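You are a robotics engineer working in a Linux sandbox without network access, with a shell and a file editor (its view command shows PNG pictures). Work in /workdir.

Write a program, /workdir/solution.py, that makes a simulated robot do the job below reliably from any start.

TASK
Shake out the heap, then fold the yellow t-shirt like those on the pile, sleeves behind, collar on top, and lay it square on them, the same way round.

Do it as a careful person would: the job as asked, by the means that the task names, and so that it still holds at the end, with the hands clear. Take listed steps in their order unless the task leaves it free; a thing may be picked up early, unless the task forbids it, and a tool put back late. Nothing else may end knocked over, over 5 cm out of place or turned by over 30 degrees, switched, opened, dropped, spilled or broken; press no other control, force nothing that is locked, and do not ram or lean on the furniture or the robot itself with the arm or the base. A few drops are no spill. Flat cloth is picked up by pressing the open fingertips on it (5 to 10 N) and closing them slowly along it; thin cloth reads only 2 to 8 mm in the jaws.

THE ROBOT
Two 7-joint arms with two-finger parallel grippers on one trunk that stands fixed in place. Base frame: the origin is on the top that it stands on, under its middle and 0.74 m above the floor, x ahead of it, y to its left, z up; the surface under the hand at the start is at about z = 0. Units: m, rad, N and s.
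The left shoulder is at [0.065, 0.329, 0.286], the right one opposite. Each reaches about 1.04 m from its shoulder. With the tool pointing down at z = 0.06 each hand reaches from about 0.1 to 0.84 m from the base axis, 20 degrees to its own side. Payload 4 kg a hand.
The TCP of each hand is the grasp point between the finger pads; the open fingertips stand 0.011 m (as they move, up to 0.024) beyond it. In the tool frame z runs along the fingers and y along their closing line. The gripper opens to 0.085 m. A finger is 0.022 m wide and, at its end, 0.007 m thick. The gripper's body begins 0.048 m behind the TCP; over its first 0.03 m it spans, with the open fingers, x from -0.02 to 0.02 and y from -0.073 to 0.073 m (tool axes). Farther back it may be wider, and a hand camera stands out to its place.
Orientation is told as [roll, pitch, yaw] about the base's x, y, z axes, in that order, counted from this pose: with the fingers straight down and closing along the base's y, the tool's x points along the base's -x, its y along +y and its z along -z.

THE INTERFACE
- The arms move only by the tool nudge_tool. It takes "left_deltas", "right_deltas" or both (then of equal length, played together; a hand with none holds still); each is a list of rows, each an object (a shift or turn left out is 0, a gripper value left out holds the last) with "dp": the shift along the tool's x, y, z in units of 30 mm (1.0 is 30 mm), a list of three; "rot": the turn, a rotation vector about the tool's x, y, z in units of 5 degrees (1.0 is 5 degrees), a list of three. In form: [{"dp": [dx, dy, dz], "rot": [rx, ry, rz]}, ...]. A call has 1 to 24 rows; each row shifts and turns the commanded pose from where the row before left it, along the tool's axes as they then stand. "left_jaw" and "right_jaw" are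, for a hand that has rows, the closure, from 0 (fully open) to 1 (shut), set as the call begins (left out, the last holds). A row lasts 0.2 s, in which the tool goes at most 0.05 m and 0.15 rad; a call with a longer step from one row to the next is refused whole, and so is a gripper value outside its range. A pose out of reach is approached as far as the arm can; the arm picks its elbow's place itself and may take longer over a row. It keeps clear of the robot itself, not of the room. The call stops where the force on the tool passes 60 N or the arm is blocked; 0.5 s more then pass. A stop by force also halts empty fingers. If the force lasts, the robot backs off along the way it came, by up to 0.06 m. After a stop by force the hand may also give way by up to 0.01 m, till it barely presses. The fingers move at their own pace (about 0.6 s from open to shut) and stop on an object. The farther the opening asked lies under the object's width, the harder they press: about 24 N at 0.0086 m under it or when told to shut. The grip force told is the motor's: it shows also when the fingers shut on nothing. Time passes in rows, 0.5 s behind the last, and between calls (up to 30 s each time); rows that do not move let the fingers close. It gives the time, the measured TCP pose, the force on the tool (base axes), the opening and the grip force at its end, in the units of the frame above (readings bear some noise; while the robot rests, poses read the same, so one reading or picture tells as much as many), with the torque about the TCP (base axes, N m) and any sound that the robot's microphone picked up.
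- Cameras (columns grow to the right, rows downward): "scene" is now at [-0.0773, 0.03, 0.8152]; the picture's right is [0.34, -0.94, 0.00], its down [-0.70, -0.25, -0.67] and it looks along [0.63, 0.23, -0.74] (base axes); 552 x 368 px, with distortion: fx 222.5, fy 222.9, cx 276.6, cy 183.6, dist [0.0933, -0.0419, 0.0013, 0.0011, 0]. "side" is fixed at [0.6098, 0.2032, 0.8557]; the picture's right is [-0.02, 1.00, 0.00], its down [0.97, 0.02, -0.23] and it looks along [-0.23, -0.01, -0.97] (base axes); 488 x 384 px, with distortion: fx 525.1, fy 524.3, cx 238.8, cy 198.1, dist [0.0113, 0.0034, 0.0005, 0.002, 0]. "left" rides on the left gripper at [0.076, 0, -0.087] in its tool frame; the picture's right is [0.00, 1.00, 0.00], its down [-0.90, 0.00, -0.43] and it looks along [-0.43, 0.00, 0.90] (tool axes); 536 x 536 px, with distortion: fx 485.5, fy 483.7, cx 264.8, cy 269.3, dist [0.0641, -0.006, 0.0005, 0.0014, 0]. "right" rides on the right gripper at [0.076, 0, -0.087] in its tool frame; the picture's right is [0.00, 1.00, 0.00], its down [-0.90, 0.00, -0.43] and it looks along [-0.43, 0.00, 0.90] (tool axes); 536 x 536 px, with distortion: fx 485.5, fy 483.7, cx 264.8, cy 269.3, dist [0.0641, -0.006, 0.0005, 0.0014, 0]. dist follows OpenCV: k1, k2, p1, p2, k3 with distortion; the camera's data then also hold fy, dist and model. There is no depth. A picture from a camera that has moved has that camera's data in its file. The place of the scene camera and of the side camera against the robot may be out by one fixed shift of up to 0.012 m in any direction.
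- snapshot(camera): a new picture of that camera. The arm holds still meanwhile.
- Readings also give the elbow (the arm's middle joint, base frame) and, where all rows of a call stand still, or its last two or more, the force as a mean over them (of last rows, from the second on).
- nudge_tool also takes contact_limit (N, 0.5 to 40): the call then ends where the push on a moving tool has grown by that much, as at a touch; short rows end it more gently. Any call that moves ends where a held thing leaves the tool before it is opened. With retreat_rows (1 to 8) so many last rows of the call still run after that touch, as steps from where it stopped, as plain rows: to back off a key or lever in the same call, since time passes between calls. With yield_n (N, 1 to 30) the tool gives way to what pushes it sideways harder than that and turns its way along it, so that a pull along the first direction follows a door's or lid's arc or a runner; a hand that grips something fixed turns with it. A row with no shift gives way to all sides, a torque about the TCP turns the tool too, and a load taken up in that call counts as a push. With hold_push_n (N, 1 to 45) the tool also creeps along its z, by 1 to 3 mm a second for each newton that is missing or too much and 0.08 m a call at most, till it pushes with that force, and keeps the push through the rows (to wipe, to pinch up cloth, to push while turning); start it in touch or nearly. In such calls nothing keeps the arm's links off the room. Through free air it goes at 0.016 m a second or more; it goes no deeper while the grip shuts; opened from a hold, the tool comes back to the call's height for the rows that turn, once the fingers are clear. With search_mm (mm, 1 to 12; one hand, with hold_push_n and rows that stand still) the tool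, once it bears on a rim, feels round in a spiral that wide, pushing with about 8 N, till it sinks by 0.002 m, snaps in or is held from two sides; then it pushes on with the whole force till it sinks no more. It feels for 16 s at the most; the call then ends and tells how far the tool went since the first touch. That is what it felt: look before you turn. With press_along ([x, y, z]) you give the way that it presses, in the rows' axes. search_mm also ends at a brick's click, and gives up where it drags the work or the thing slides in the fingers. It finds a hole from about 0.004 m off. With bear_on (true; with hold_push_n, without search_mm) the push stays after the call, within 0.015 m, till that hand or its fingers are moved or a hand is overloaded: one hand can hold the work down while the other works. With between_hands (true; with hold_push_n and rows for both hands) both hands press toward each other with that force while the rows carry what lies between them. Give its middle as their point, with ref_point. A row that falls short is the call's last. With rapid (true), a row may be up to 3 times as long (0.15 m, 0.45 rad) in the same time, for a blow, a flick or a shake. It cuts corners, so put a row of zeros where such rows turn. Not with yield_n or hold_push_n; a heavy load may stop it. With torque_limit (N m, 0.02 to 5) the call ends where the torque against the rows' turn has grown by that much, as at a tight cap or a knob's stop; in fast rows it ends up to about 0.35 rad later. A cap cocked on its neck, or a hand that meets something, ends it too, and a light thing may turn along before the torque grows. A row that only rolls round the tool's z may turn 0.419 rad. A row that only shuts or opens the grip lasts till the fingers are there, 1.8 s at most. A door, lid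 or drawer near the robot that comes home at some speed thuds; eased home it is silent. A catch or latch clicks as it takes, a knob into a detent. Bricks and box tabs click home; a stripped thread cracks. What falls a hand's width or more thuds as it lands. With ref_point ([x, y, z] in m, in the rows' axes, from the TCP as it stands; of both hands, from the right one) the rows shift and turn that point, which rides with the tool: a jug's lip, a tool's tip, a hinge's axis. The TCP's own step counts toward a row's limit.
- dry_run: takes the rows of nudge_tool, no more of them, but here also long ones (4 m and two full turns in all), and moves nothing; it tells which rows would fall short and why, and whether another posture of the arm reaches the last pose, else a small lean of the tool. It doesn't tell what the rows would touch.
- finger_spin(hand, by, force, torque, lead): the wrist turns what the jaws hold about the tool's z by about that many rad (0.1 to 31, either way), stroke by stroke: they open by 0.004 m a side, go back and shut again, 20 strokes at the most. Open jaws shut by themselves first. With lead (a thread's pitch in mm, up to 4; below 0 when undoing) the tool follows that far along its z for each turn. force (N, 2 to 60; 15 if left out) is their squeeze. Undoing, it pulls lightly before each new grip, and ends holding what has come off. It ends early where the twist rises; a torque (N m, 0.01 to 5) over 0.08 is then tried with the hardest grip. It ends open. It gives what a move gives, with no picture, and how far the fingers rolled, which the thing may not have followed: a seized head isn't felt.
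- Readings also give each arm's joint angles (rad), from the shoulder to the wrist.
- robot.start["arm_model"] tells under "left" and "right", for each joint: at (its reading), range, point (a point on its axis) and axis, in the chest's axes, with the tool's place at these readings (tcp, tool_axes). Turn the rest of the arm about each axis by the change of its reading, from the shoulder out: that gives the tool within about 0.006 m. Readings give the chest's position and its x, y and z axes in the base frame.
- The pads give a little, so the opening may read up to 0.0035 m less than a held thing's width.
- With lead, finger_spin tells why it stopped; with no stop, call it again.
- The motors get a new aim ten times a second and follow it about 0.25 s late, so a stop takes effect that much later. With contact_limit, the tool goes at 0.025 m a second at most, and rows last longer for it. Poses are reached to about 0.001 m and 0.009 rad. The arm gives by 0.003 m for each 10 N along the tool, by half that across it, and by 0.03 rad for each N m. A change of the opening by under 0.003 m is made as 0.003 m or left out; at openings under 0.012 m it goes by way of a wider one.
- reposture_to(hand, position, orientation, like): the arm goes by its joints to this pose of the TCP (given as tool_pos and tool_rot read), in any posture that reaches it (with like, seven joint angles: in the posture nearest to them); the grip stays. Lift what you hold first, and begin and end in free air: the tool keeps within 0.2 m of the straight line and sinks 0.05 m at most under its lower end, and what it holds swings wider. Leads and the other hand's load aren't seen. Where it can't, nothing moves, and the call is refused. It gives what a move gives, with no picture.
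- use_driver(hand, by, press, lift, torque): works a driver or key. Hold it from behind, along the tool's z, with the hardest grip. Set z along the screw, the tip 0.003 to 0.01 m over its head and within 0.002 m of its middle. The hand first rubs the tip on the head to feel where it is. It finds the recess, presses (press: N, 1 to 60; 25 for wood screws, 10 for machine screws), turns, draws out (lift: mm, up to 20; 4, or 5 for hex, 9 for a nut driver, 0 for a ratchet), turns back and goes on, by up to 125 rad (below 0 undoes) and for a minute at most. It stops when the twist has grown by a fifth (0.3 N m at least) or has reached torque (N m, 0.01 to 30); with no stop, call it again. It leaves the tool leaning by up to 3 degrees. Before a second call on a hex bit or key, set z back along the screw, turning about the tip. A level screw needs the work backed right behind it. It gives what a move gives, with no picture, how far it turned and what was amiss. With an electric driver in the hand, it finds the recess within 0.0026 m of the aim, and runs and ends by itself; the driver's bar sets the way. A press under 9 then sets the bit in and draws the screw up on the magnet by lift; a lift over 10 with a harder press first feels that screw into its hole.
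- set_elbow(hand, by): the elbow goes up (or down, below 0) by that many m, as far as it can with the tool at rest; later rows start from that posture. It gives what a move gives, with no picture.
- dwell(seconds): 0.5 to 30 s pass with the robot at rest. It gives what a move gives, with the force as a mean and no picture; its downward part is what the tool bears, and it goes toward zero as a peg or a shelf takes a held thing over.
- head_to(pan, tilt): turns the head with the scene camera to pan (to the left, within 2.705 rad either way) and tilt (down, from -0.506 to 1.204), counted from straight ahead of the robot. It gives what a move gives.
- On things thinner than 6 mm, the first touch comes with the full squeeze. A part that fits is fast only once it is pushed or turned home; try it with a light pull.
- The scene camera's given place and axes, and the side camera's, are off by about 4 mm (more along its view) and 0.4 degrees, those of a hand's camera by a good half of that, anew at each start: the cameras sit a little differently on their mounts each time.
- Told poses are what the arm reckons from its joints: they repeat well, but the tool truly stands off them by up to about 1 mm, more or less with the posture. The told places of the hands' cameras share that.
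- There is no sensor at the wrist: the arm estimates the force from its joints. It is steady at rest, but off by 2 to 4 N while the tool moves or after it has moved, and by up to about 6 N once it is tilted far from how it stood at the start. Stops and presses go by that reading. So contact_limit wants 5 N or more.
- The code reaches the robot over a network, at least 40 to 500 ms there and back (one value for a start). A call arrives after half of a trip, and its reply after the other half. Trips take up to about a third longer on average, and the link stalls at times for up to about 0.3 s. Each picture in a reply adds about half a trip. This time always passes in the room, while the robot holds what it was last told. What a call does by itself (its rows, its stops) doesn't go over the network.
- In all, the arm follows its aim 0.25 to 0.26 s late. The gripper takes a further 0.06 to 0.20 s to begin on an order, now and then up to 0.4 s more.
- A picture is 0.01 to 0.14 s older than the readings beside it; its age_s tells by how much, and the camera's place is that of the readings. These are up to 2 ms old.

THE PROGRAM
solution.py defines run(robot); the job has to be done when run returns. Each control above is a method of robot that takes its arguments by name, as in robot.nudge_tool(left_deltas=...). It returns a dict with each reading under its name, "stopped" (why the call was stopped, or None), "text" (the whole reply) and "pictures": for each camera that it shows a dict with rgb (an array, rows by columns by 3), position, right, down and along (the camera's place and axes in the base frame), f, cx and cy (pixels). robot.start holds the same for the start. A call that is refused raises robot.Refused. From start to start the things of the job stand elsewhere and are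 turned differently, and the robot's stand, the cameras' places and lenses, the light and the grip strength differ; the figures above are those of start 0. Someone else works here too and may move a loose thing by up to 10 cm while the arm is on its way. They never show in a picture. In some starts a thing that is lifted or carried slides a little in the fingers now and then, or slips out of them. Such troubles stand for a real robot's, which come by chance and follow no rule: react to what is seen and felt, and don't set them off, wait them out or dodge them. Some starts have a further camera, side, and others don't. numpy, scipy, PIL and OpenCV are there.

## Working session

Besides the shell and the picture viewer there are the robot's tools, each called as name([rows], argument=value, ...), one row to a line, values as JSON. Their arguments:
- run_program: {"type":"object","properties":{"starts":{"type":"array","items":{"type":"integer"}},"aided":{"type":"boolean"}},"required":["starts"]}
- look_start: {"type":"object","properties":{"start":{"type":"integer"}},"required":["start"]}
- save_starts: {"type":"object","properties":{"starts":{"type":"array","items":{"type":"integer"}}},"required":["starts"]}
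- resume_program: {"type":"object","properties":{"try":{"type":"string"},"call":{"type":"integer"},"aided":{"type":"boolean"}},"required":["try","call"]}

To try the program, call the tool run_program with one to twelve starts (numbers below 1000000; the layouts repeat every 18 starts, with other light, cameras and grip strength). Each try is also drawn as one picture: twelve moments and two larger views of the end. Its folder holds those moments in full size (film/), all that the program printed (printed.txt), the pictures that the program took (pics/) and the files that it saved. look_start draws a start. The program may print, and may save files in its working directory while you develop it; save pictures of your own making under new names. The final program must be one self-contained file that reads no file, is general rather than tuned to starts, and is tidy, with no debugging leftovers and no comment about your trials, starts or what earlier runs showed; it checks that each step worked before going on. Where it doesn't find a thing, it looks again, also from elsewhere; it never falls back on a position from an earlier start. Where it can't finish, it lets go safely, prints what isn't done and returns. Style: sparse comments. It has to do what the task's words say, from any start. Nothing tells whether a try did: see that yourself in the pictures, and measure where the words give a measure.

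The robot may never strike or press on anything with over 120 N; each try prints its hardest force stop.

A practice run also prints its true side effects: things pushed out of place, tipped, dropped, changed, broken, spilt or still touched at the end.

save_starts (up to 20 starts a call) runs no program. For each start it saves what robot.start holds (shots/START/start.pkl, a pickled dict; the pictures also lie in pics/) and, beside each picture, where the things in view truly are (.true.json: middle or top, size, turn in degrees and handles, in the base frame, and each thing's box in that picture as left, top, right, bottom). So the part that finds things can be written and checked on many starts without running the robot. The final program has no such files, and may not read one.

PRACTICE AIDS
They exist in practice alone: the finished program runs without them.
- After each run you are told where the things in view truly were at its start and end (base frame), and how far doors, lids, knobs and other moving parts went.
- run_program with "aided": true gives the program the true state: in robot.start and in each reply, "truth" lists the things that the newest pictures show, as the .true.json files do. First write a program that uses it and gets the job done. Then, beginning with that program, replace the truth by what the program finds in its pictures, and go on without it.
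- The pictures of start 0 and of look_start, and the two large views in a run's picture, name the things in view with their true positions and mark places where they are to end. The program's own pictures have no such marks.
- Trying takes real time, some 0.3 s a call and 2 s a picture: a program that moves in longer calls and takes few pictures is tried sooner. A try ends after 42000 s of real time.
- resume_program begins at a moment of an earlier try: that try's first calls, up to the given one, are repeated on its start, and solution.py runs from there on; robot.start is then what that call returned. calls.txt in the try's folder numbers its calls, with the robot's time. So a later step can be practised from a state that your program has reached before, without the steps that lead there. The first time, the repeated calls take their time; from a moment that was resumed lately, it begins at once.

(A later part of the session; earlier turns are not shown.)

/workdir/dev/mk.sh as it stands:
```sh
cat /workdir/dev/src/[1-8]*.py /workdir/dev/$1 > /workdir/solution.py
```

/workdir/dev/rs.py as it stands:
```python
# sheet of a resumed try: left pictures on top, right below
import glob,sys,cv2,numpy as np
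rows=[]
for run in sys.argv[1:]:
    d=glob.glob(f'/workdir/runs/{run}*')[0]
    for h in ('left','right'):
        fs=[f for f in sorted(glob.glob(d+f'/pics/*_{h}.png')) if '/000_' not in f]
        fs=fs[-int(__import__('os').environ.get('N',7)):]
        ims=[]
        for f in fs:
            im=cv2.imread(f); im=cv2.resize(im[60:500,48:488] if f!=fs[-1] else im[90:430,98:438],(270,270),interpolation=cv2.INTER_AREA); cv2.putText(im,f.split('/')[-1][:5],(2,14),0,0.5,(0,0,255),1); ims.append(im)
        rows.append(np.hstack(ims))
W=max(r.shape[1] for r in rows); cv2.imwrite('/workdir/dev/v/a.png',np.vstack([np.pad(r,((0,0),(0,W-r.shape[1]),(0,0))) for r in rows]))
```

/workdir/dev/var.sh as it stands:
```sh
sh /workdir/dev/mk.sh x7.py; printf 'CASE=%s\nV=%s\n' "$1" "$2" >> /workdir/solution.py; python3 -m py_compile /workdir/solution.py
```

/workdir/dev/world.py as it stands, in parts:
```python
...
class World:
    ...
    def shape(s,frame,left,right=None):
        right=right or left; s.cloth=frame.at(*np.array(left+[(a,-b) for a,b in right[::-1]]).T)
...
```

resume_program(try="019_start394", call=109)

```text
start 394: the program ran to its end; ended at 265 s after 25 calls; force stops 0; side effects: none; picture: runs/021_start394/film.png
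truly, at the start (base frame, m): yellow t-shirt middle [0.616, -0.087, 0.032], its own corners (two of the hem, then the upper outer ends) [[0.537, -0.095, 0.001], [0.609, -0.084, 0.001], [0.669, -0.183, 0.001], [0.557, -0.012, 0.001]], the middle of its top edge [0.7, -0.106, 0.005], 20% lying open; folded blue t-shirt middle [0.362, -0.233, 0.041], turned -109.0 degrees; folded red t-shirt middle [0.361, -0.238, 0.02], turned -110.0 degrees; washing board middle [0.362, -0.235, 0.005], turned -109.0 degrees; purple towel middle [0.598, 0.273, 0.016], its own corners [[0.53, 0.147, 0.001], [0.693, 0.169, 0.012], [0.653, 0.376, 0.001], [0.509, 0.378, 0.001]], 29% lying open
truly, at the end (base frame, m): yellow t-shirt middle [0.352, -0.226, 0.065], its own corners (two of the hem, then the upper outer ends) [[0.429, -0.2, 0.065], [0.379, -0.302, 0.068], [0.362, -0.245, 0.057], [0.392, -0.168, 0.066]], the middle of its top edge [0.43, -0.249, 0.053], 28% lying open; folded blue t-shirt middle [0.362, -0.233, 0.041], turned -109.0 degrees
truly, parts that move: noodle machine crank turns from 0 (shut) to 360 (open) degrees: 0 at the start, 0 to 0 on the way, 0 at the end
hang 0.145 span 0.146 openings [0.0091, 0.0091] {'z': 0.016, 'fwd': 0.008, 'lean': -0.1, 'calls': [(0.03, [(0, 0.001)]), (0.055, [(0.005, 0.001), (0.01, 0.001)]), (0.085, [(0.017, 0.001), (0.024, 0.001)])]}
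packet [ 0.3505 -0.2335] -18.4 size 0.204 0.200 [[-14, 9], [-14, 8], [5, 8], [5, 9]] False
```

```bash
cd /workdir/dev; ls ../runs | tail -2; ls ../runs/021*/pics | grep png | tr '\n' ' '; N=6 python3 rs.py 021
```

```text
020_start394
021_start394
138_right.png 140_left.png 141_right.png 143_left.png 144_right.png 146_left.png 147_right.png 149_left.png 150_right.png 153_left.png 154_right.png 164_left.png 165_right.png 
```

```bash
cd /workdir/dev; N=6 python3 rs.py 021; grep -v "^ " ../runs/021_start394/log.txt | cut -c1-120 | head -30
```

```text
1 [238.6|73] nudge  10
2 snap left
3 snap right
4 [240.7|111] nudge  1
5 snap left
6 snap right
7 [242.4|137] nudge  2
8 snap left
9 snap right
10 [244.3|159] nudge  2
11 snap left
12 snap right
13 [246.2|164] nudge  2
14 snap left
15 snap right
16 [248.6|174] nudge pat 5
17 [250.1|194] nudge pat 4
18 [251.5|208] nudge pat 3
19 [253.4|215] nudge pat 5
20 [255.0|251] nudge pat 4
21 [256.3|268] nudge pat 3
22 [260.2|271] nudge see_cloth/look/travel 8
23 [264.0|274] repos see_cloth/look/unwind/reposture 0
24 snap left
25 snap right
```

View /workdir/dev/v/a.png

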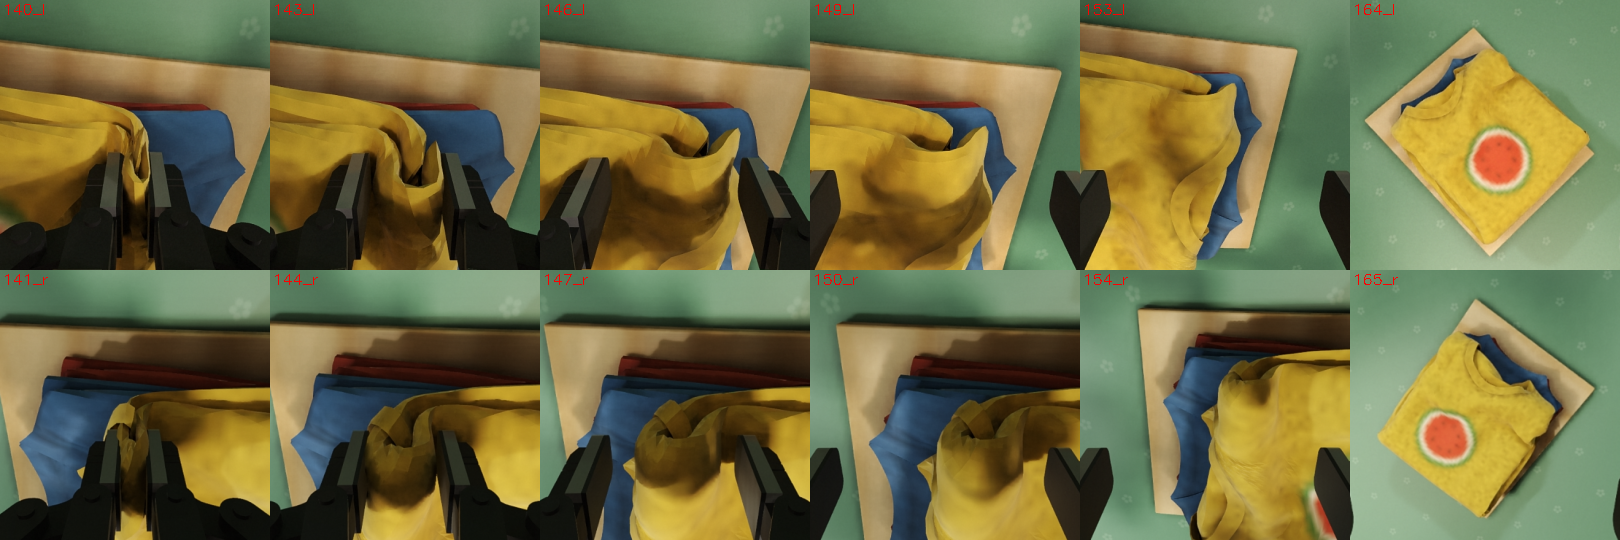

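```bash
cd /workdir/dev; sh var.sh 394 "dict(z=0.032,fwd=0.004,lean=-0.75,calls=[(0.03,[(0,0.006)]),(0.055,[(0.003,0.012)]),(0.055,[(0.015,0.012),(0.03,0.012)]),(0.055,[(0.045,0.012),(0.06,0.012),(0.075,0.012)])])"
```

```text
(no output)
```

resume_program(try="019_start394", call=109)

```text
start 394: the program ran to its end; ended at 269 s after 28 calls; force stops 0; side effects: none; picture: runs/022_start394/film.png
truly, at the start (base frame, m): yellow t-shirt middle [0.616, -0.087, 0.032], its own corners (two of the hem, then the upper outer ends) [[0.537, -0.095, 0.001], [0.609, -0.084, 0.001], [0.669, -0.183, 0.001], [0.557, -0.012, 0.001]], the middle of its top edge [0.7, -0.106, 0.005], 20% lying open; folded blue t-shirt middle [0.362, -0.233, 0.041], turned -109.0 degrees; folded red t-shirt middle [0.361, -0.238, 0.02], turned -110.0 degrees; washing board middle [0.362, -0.235, 0.005], turned -109.0 degrees; purple towel middle [0.598, 0.273, 0.016], its own corners [[0.53, 0.147, 0.001], [0.693, 0.169, 0.012], [0.653, 0.376, 0.001], [0.509, 0.378, 0.001]], 29% lying open
truly, at the end (base frame, m): yellow t-shirt middle [0.365, -0.231, 0.065], its own corners (two of the hem, then the upper outer ends) [[0.449, -0.212, 0.062], [0.388, -0.308, 0.071], [0.374, -0.247, 0.057], [0.406, -0.174, 0.067]], the middle of its top edge [0.441, -0.248, 0.06], 28% lying open; folded blue t-shirt middle [0.362, -0.233, 0.041], turned -109.0 degrees
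hang 0.144 span 0.145 openings [0.0091, 0.0091] {'z': 0.032, 'fwd': 0.004, 'lean': -0.75, 'calls': [(0.03, [(0, 0.006)]), (0.055, [(0.003, 0.012)]), (0.055, [(0.015, 0.012), (0.03, 0.012)]), (0.055, [(0.045, 0.012), (0.06, 0.012), (0.075, 0.012)])]}
packet [ 0.3683 -0.2391] -18.4 size 0.213 0.198 [[8, 8], [8, 7], [-10, 7], [-10, 8]] True
```

```bash
cd /workdir/dev; N=7 python3 rs.py 022; head -3 ../runs/022*/log.txt | cut -c1-150
```

```text
1 [238.9|93] nudge  11
      l [0.4005, -0.1677, 0.1121] [258, 41, -20] F[-1.3, 0.4, -3.1] w0.0088 q[1.74, 0.84, 0.78, 1.96, -0.3, -0.07, -2.38]
      r [0.3615, -0.3043, 0.1151] [-288, 20, -20] F[-0.8, -1.4, -1.3] w0.0091 q[1.26, 0.42, 0.89, 2.5, 0.63, 0.25, -2.93]
```

View /workdir/dev/v/a.png

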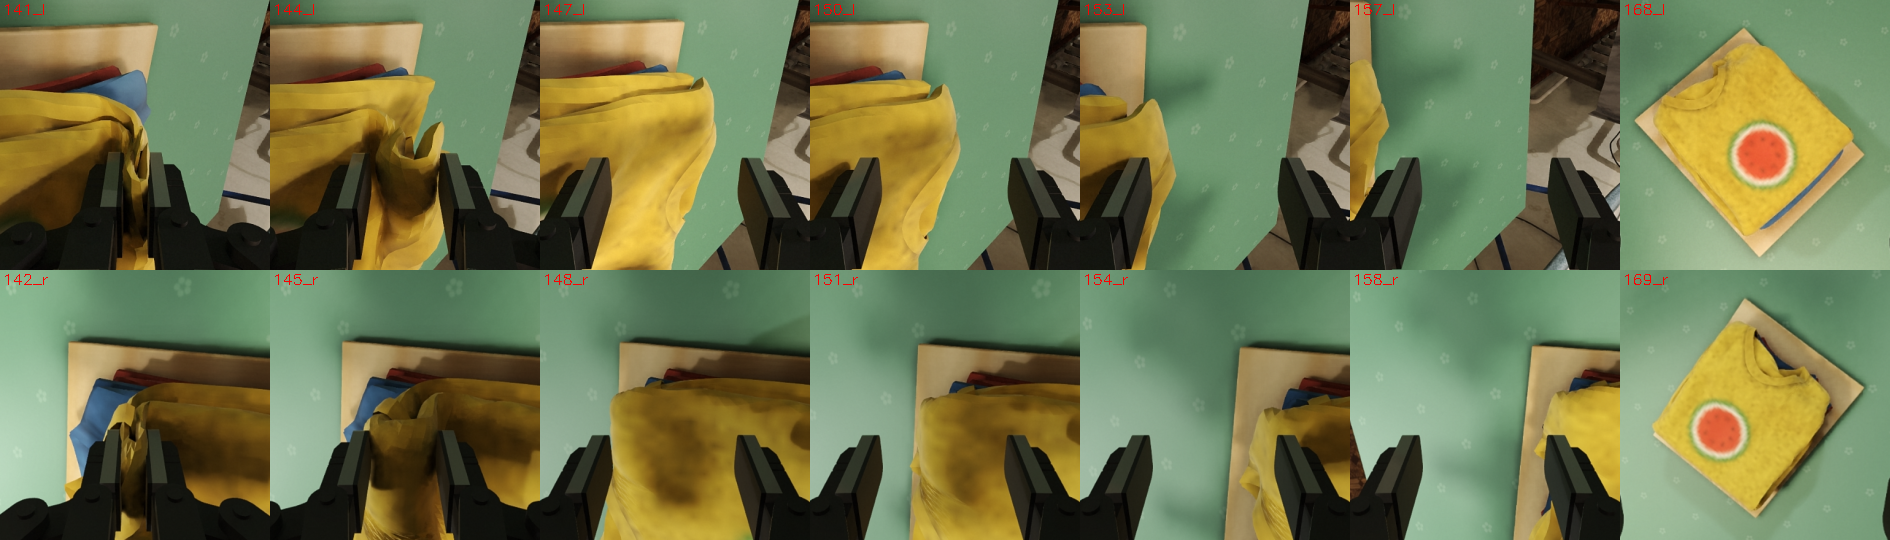

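```bash
cd /workdir/dev; cat > big.py <<'E'
import glob,sys,cv2,numpy as np
ims=[]
for a in sys.argv[1:]:
    run,n=a.split(':'); f=glob.glob(f'/workdir/runs/{run}*/pics/{n}_*.png')[0]; im=cv2.imread(f); cv2.putText(im,a,(2,16),0,0.6,(0,0,255),1); ims.append(im[:536,:536] if im.shape[0]>=536 else cv2.resize(im,(536,536)))
while len(ims)%3: ims.append(0*ims[0])
cv2.imwrite('/workdir/dev/v/a.png',np.vstack([np.hstack(ims[i:i+3]) for i in range(0,len(ims),3)]))
E
python3 big.py 022:144 022:147 022:168 022:145 022:148 022:169; grep -h -A0 "truth" ../runs/014_start313/log.txt | tail -2 | cut -c1-200;  grep -h "# packet\|# pile" ../runs/014_start313/log.txt
```

```text
# pile [ 0.2718 -0.2168] 10.6 top 0.056 size 0.216 0.186
# packet [0.5386 0.0098] -18.4 size 0.228 0.189 fill 0.90 motif 34 beyond 
# packet [ 0.2714 -0.2187] 12.3 size 0.222 0.191 fill 0.90 motif 33 beyond [[-1, 4], [5, 1], [1, 8], [7, -2]]
```

View /workdir/dev/v/a.png

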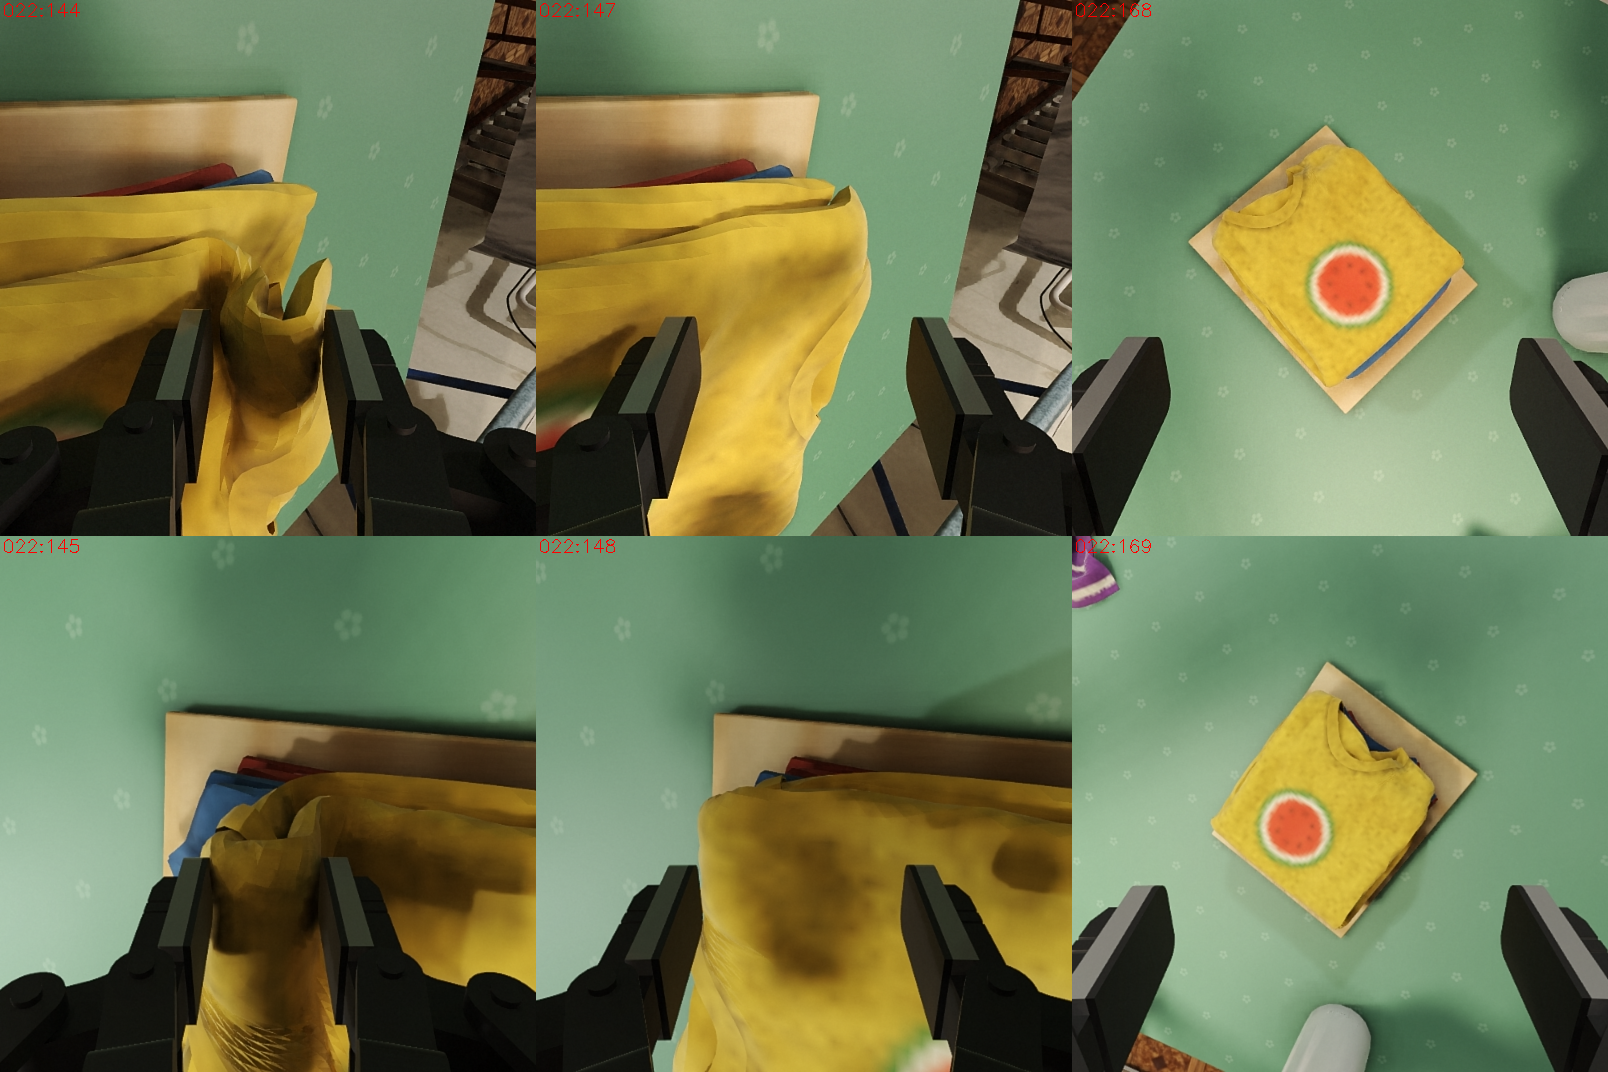

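```bash
cd /workdir/dev; sh var.sh 394 "dict(z=0.06,fwd=-0.02,lean=-0.75,calls=[(0.085,[(0,0.001)])])"
```

```text
(no output)
```

resume_program(try="019_start394", call=109)

```text
start 394: the program ran to its end; ended at 265 s after 20 calls; force stops 0; side effects: none; picture: runs/023_start394/film.png
truly, at the start (base frame, m): yellow t-shirt middle [0.616, -0.087, 0.032], its own corners (two of the hem, then the upper outer ends) [[0.537, -0.095, 0.001], [0.609, -0.084, 0.001], [0.669, -0.183, 0.001], [0.557, -0.012, 0.001]], the middle of its top edge [0.7, -0.106, 0.005], 20% lying open; folded blue t-shirt middle [0.362, -0.233, 0.041], turned -109.0 degrees; folded red t-shirt middle [0.361, -0.238, 0.02], turned -110.0 degrees; washing board middle [0.362, -0.235, 0.005], turned -109.0 degrees; purple towel middle [0.598, 0.273, 0.016], its own corners [[0.53, 0.147, 0.001], [0.693, 0.169, 0.012], [0.653, 0.376, 0.001], [0.509, 0.378, 0.001]], 29% lying open
truly, at the end (base frame, m): yellow t-shirt middle [0.356, -0.229, 0.064], its own corners (two of the hem, then the upper outer ends) [[0.439, -0.209, 0.066], [0.379, -0.308, 0.069], [0.366, -0.244, 0.057], [0.396, -0.169, 0.068]], the middle of its top edge [0.458, -0.264, 0.055], 30% lying open; folded blue t-shirt middle [0.362, -0.233, 0.041], turned -109.0 degrees
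hang 0.144 span 0.145 openings [0.0091, 0.0091] {'z': 0.06, 'fwd': -0.02, 'lean': -0.75, 'calls': [(0.085, [(0, 0.001)])]}
packet [ 0.3663 -0.2384] -17.8 size 0.228 0.200 [[13, 10], [15, 7], [-1, 9], [1, 8]] True
```

```bash
cd /workdir/dev; sh var.sh 394 "dict(z=0.06,fwd=-0.008,lean=0.0,calls=[(0.085,[(0,0.001)])])"
```

```text
(no output)
```

resume_program(try="019_start394", call=109)

```text
start 394: the program ran to its end; ended at 260 s after 19 calls; force stops 0; side effects: none; picture: runs/024_start394/film.png
truly, at the start (base frame, m): yellow t-shirt middle [0.616, -0.087, 0.032], its own corners (two of the hem, then the upper outer ends) [[0.537, -0.095, 0.001], [0.609, -0.084, 0.001], [0.669, -0.183, 0.001], [0.557, -0.012, 0.001]], the middle of its top edge [0.7, -0.106, 0.005], 20% lying open; folded blue t-shirt middle [0.362, -0.233, 0.041], turned -109.0 degrees; folded red t-shirt middle [0.361, -0.238, 0.02], turned -110.0 degrees; washing board middle [0.362, -0.235, 0.005], turned -109.0 degrees; purple towel middle [0.598, 0.273, 0.016], its own corners [[0.53, 0.147, 0.001], [0.693, 0.169, 0.012], [0.653, 0.376, 0.001], [0.509, 0.378, 0.001]], 29% lying open
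truly, at the end (base frame, m): yellow t-shirt middle [0.353, -0.227, 0.065], its own corners (two of the hem, then the upper outer ends) [[0.434, -0.2, 0.064], [0.378, -0.304, 0.071], [0.368, -0.248, 0.057], [0.393, -0.166, 0.067]], the middle of its top edge [0.44, -0.252, 0.053], 29% lying open; folded blue t-shirt middle [0.362, -0.233, 0.041], turned -109.0 degrees
hang 0.144 span 0.145 openings [0.0091, 0.0091] {'z': 0.06, 'fwd': -0.008, 'lean': 0.0, 'calls': [(0.085, [(0, 0.001)])]}
packet [ 0.3549 -0.2333] -17.5 size 0.211 0.201 [[-8, 13], [-5, 6], [2, 9], [5, 9]] True
```

```bash
cd /workdir/dev; N=4 python3 rs.py 023 024; head -qn3 ../runs/02[34]*/log.txt | cut -c1-150
```

```text
1 [238.4|58] nudge  9
      l [0.38, -0.1594, 0.1415] [258, 34, -21] F[-1.3, -0.5, -3.2] w0.0088 q[1.68, 0.67, 0.71, 1.96, -0.23, 0.06, -2.35]
      r [0.339, -0.2964, 0.1431] [-288, 20, -20] F[-1.6, -0.6, -0.2] w0.0091 q[1.42, 0.27, 0.92, 2.5, 0.68, 0.44, -3.03]
1 [238.2|74] nudge  8
      l [0.4045, -0.1708, 0.1396] [258, 0, 0] F[0.4, -0.4, -0.8] w0.0091 q[1.19, 0.87, 0.5, 1.12, -0.4, 1.24, -2.09]
      r [0.359, -0.3093, 0.14] [-288, 0, 0] F[-1.4, 0.2, -0.7] w0.0091 q[0.56, 0.27, 0.6, 2.23, -0.23, 0.71, -1.68]
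```

View /workdir/dev/v/a.png

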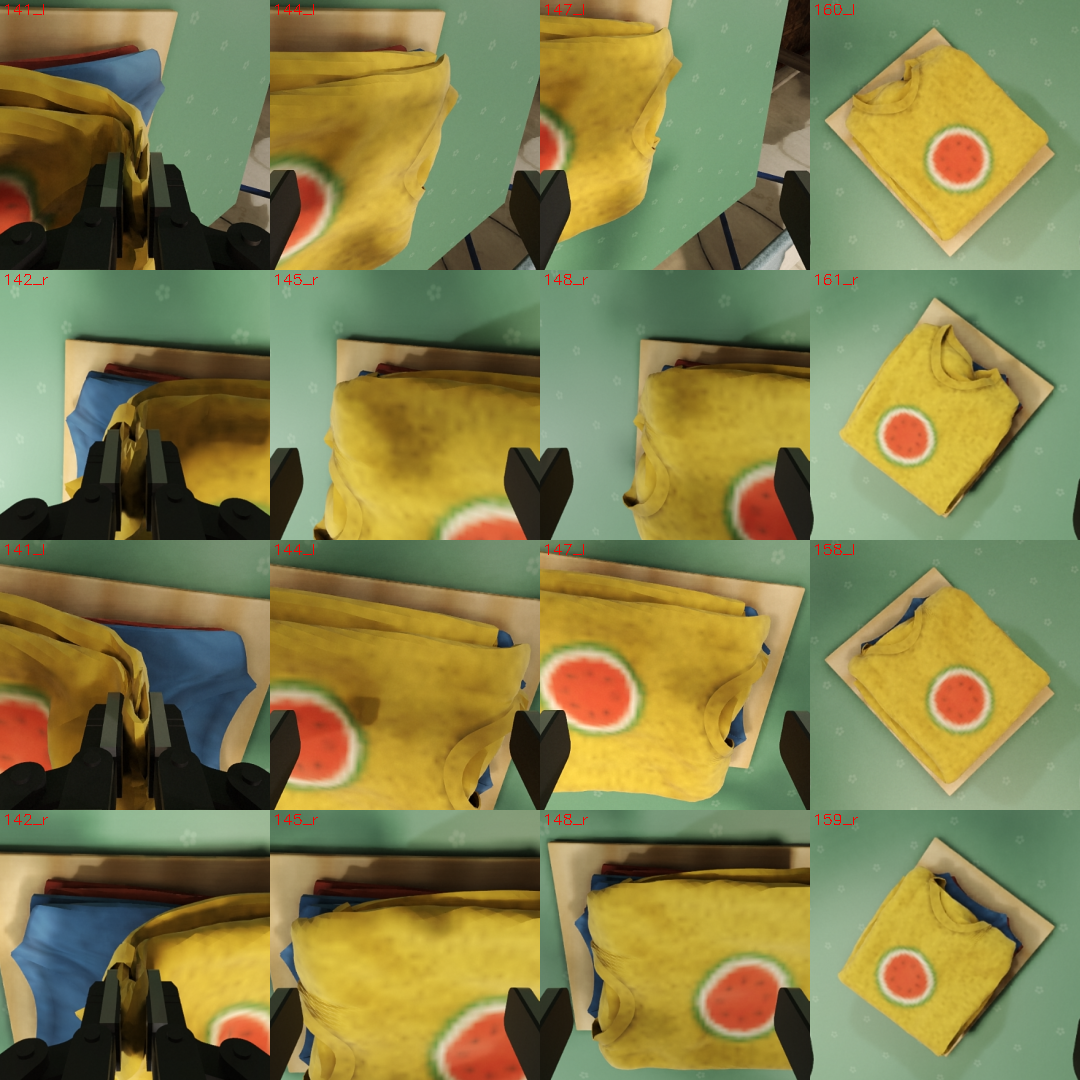

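```bash
cd /workdir/dev; sh var.sh 394 "dict(z=0.085,fwd=-0.024,lean=0.0,calls=[(0.085,[(0,0.001)])])"
```

```text
(no output)
```

resume_program(try="019_start394", call=109)

```text
start 394: the program ran to its end; ended at 260 s after 19 calls; force stops 0; side effects: none; picture: runs/025_start394/film.png
truly, at the start (base frame, m): yellow t-shirt middle [0.616, -0.087, 0.032], its own corners (two of the hem, then the upper outer ends) [[0.537, -0.095, 0.001], [0.609, -0.084, 0.001], [0.669, -0.183, 0.001], [0.557, -0.012, 0.001]], the middle of its top edge [0.7, -0.106, 0.005], 20% lying open; folded blue t-shirt middle [0.362, -0.233, 0.041], turned -109.0 degrees; folded red t-shirt middle [0.361, -0.238, 0.02], turned -110.0 degrees; washing board middle [0.362, -0.235, 0.005], turned -109.0 degrees; purple towel middle [0.598, 0.273, 0.016], its own corners [[0.53, 0.147, 0.001], [0.693, 0.169, 0.012], [0.653, 0.376, 0.001], [0.509, 0.378, 0.001]], 29% lying open
truly, at the end (base frame, m): yellow t-shirt middle [0.353, -0.226, 0.065], its own corners (two of the hem, then the upper outer ends) [[0.44, -0.197, 0.067], [0.373, -0.304, 0.07], [0.37, -0.246, 0.057], [0.388, -0.163, 0.068]], the middle of its top edge [0.434, -0.244, 0.053], 28% lying open; folded blue t-shirt middle [0.362, -0.233, 0.041], turned -109.0 degrees
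hang 0.144 span 0.145 openings [0.0091, 0.0091] {'z': 0.085, 'fwd': -0.024, 'lean': 0.0, 'calls': [(0.085, [(0, 0.001)])]}
packet [ 0.3586 -0.2335] -17.5 size 0.215 0.202 [[-3, 14], [0, 5], [1, 8], [4, 11]] False
```

```bash
cd /workdir/dev; sh var.sh 394 "dict(z=0.08,fwd=-0.036,lean=-0.8,calls=[(0.085,[(0,0.001)])])"
```

```text
(no output)
```

resume_program(try="019_start394", call=109)

```text
start 394: the program ran to its end; ended at 261 s after 19 calls; force stops 0; side effects: none; picture: runs/026_start394/film.png
truly, at the start (base frame, m): yellow t-shirt middle [0.616, -0.087, 0.032], its own corners (two of the hem, then the upper outer ends) [[0.537, -0.095, 0.001], [0.609, -0.084, 0.001], [0.669, -0.183, 0.001], [0.557, -0.012, 0.001]], the middle of its top edge [0.7, -0.106, 0.005], 20% lying open; folded blue t-shirt middle [0.362, -0.233, 0.041], turned -109.0 degrees; folded red t-shirt middle [0.361, -0.238, 0.02], turned -110.0 degrees; washing board middle [0.362, -0.235, 0.005], turned -109.0 degrees; purple towel middle [0.598, 0.273, 0.016], its own corners [[0.53, 0.147, 0.001], [0.693, 0.169, 0.012], [0.653, 0.376, 0.001], [0.509, 0.378, 0.001]], 29% lying open
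truly, at the end (base frame, m): yellow t-shirt middle [0.352, -0.227, 0.065], its own corners (two of the hem, then the upper outer ends) [[0.442, -0.215, 0.065], [0.351, -0.311, 0.074], [0.367, -0.241, 0.056], [0.394, -0.167, 0.067]], the middle of its top edge [0.438, -0.256, 0.053], 27% lying open; folded blue t-shirt middle [0.362, -0.233, 0.041], turned -109.0 degrees
hang 0.144 span 0.145 openings [0.0091, 0.0091] {'z': 0.08, 'fwd': -0.036, 'lean': -0.8, 'calls': [(0.085, [(0, 0.001)])]}
packet [ 0.3567 -0.2362] -19.8 size 0.214 0.203 [[0, 7], [-5, 13], [5, 8], [0, 12]] False
```

```bash
cd /workdir/dev; N=4 python3 rs.py 025 026; head -qn3 ../runs/02[56]*/log.txt | cut -c1-150
```

```text
1 [237.9|67] nudge  7
      l [0.3896, -0.1657, 0.164] [258, 0, 0] F[0.0, -0.3, -0.6] w0.0091 q[1.22, 0.82, 0.5, 1.14, -0.38, 1.27, -2.1]
      r [0.3433, -0.3046, 0.1656] [-288, 0, 0] F[-0.8, 1.0, -1.7] w0.0091 q[0.62, 0.17, 0.62, 2.23, -0.14, 0.78, -1.79]
1 [238.6|101] nudge  10
      l [0.3642, -0.1546, 0.1609] [258, 37, -21] F[-1.0, -0.2, -3.6] w0.0088 q[1.83, 0.67, 0.84, 2.0, -0.2, 0.06, -2.42]
      r [0.3261, -0.2915, 0.1631] [-288, 16, -21] F[-1.6, -0.8, -0.4] w0.0091 q[1.15, 0.16, 0.54, 2.42, 0.63, 0.69, -3.02]
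```

View /workdir/dev/v/a.png

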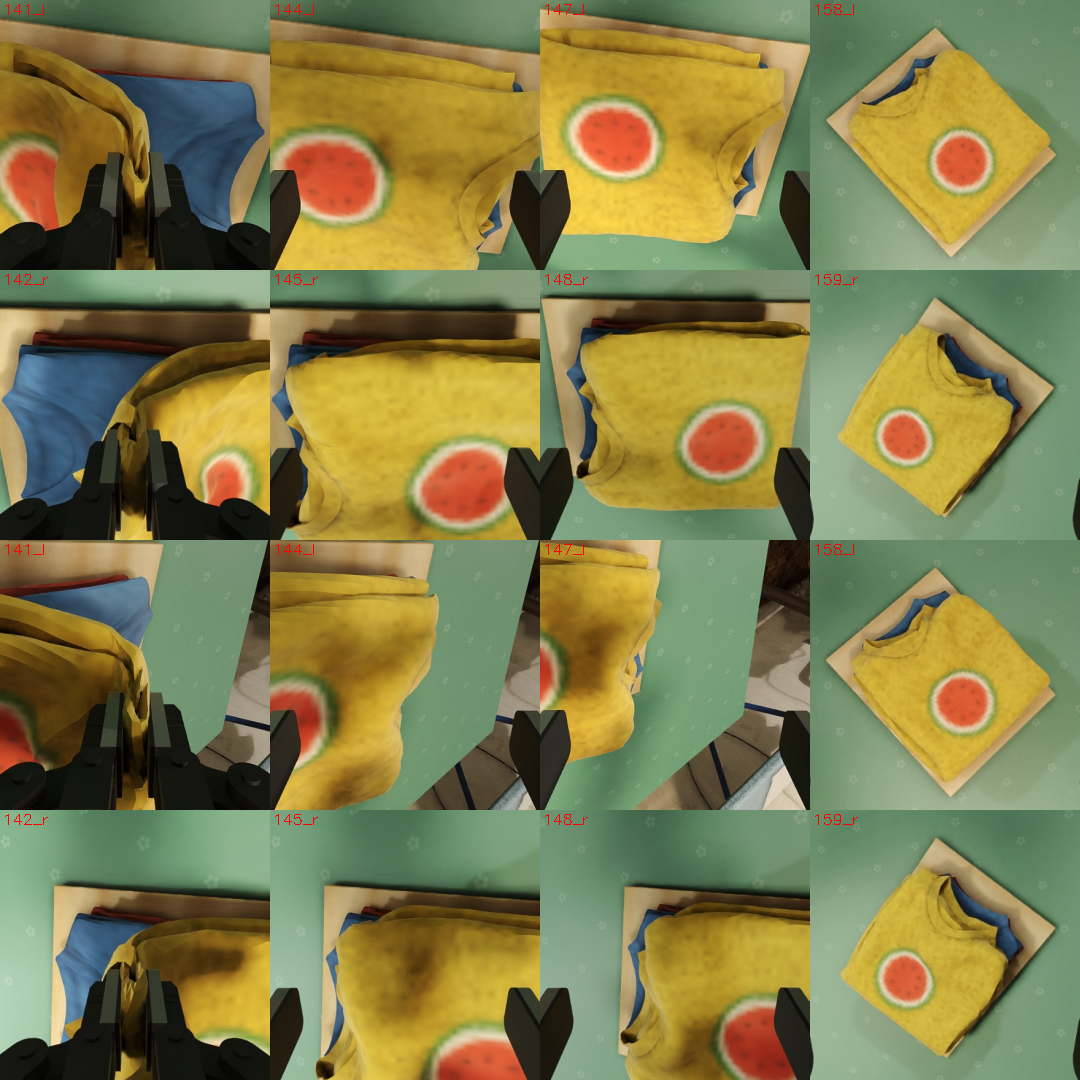

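```bash
cd /workdir/dev; sh var.sh 394 "dict(z=0.045,fwd=-0.014,lean=-0.75,calls=[(0.085,[(0,0.001)])])"
```

```text
(no output)
```

resume_program(try="019_start394", call=109)

```text
start 394: the program ran to its end; ended at 263 s after 19 calls; force stops 0; side effects: none; picture: runs/027_start394/film.png
truly, at the start (base frame, m): yellow t-shirt middle [0.616, -0.087, 0.032], its own corners (two of the hem, then the upper outer ends) [[0.537, -0.095, 0.001], [0.609, -0.084, 0.001], [0.669, -0.183, 0.001], [0.557, -0.012, 0.001]], the middle of its top edge [0.7, -0.106, 0.005], 20% lying open; folded blue t-shirt middle [0.362, -0.233, 0.041], turned -109.0 degrees; folded red t-shirt middle [0.361, -0.238, 0.02], turned -110.0 degrees; washing board middle [0.362, -0.235, 0.005], turned -109.0 degrees; purple towel middle [0.598, 0.273, 0.016], its own corners [[0.53, 0.147, 0.001], [0.693, 0.169, 0.012], [0.653, 0.376, 0.001], [0.509, 0.378, 0.001]], 29% lying open
truly, at the end (base frame, m): yellow t-shirt middle [0.354, -0.228, 0.065], its own corners (two of the hem, then the upper outer ends) [[0.436, -0.204, 0.067], [0.378, -0.306, 0.071], [0.361, -0.243, 0.056], [0.393, -0.168, 0.068]], the middle of its top edge [0.451, -0.262, 0.054], 29% lying open; folded blue t-shirt middle [0.362, -0.233, 0.041], turned -109.0 degrees
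hang 0.144 span 0.145 openings [0.0091, 0.0091] {'z': 0.045, 'fwd': -0.014, 'lean': -0.75, 'calls': [(0.085, [(0, 0.001)])]}
packet [ 0.3632 -0.2373] -17.8 size 0.226 0.200 [[9, 10], [11, 7], [1, 9], [3, 8]] True
```

```bash
cd /workdir/dev; sh var.sh 394 "dict(z=0.055,fwd=-0.01,lean=-0.4,calls=[(0.085,[(0,0.001)])])"
```

```text
(no output)
```

resume_program(try="019_start394", call=109)

```text
start 394: the program ran to its end; ended at 262 s after 19 calls; force stops 0; side effects: none; picture: runs/028_start394/film.png
truly, at the start (base frame, m): yellow t-shirt middle [0.616, -0.087, 0.032], its own corners (two of the hem, then the upper outer ends) [[0.537, -0.095, 0.001], [0.609, -0.084, 0.001], [0.669, -0.183, 0.001], [0.557, -0.012, 0.001]], the middle of its top edge [0.7, -0.106, 0.005], 20% lying open; folded blue t-shirt middle [0.362, -0.233, 0.041], turned -109.0 degrees; folded red t-shirt middle [0.361, -0.238, 0.02], turned -110.0 degrees; washing board middle [0.362, -0.235, 0.005], turned -109.0 degrees; purple towel middle [0.598, 0.273, 0.016], its own corners [[0.53, 0.147, 0.001], [0.693, 0.169, 0.012], [0.653, 0.376, 0.001], [0.509, 0.378, 0.001]], 29% lying open
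truly, at the end (base frame, m): yellow t-shirt middle [0.356, -0.228, 0.065], its own corners (two of the hem, then the upper outer ends) [[0.438, -0.205, 0.065], [0.378, -0.306, 0.069], [0.367, -0.245, 0.057], [0.395, -0.169, 0.067]], the middle of its top edge [0.445, -0.253, 0.053], 29% lying open; folded blue t-shirt middle [0.362, -0.233, 0.041], turned -109.0 degrees
hang 0.144 span 0.145 openings [0.0091, 0.0091] {'z': 0.055, 'fwd': -0.01, 'lean': -0.4, 'calls': [(0.085, [(0, 0.001)])]}
packet [ 0.3639 -0.2373] -18.4 size 0.225 0.201 [[10, 10], [10, 8], [1, 8], [1, 10]] True
```

```bash
cd /workdir/dev; N=4 python3 rs.py 027 028; head -qn3 ../runs/02[78]*/log.txt | cut -c1-150
```

```text
1 [239.2|90] nudge  11
      l [0.3832, -0.1644, 0.124] [258, 41, -14] F[-0.7, 0.6, -4.2] w0.0088 q[1.85, 0.86, 0.9, 1.88, -0.13, 0.16, -2.56]
      r [0.3476, -0.3016, 0.1277] [-288, 13, -13] F[-2.3, -1.0, 0.1] w0.0091 q[0.95, 0.23, 0.63, 2.45, 0.42, 0.4, -2.6]
1 [238.1|75] nudge  8
      l [0.3938, -0.1674, 0.1366] [258, 22, -7] F[-0.3, -0.4, -2.0] w0.0088 q[1.49, 0.73, 0.62, 1.58, -0.23, 0.64, -2.26]
      r [0.351, -0.3047, 0.1368] [-288, 14, -7] F[-2.0, -0.9, -0.6] w0.0091 q[0.82, 0.15, 0.61, 2.47, 0.28, 0.34, -2.37]
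```

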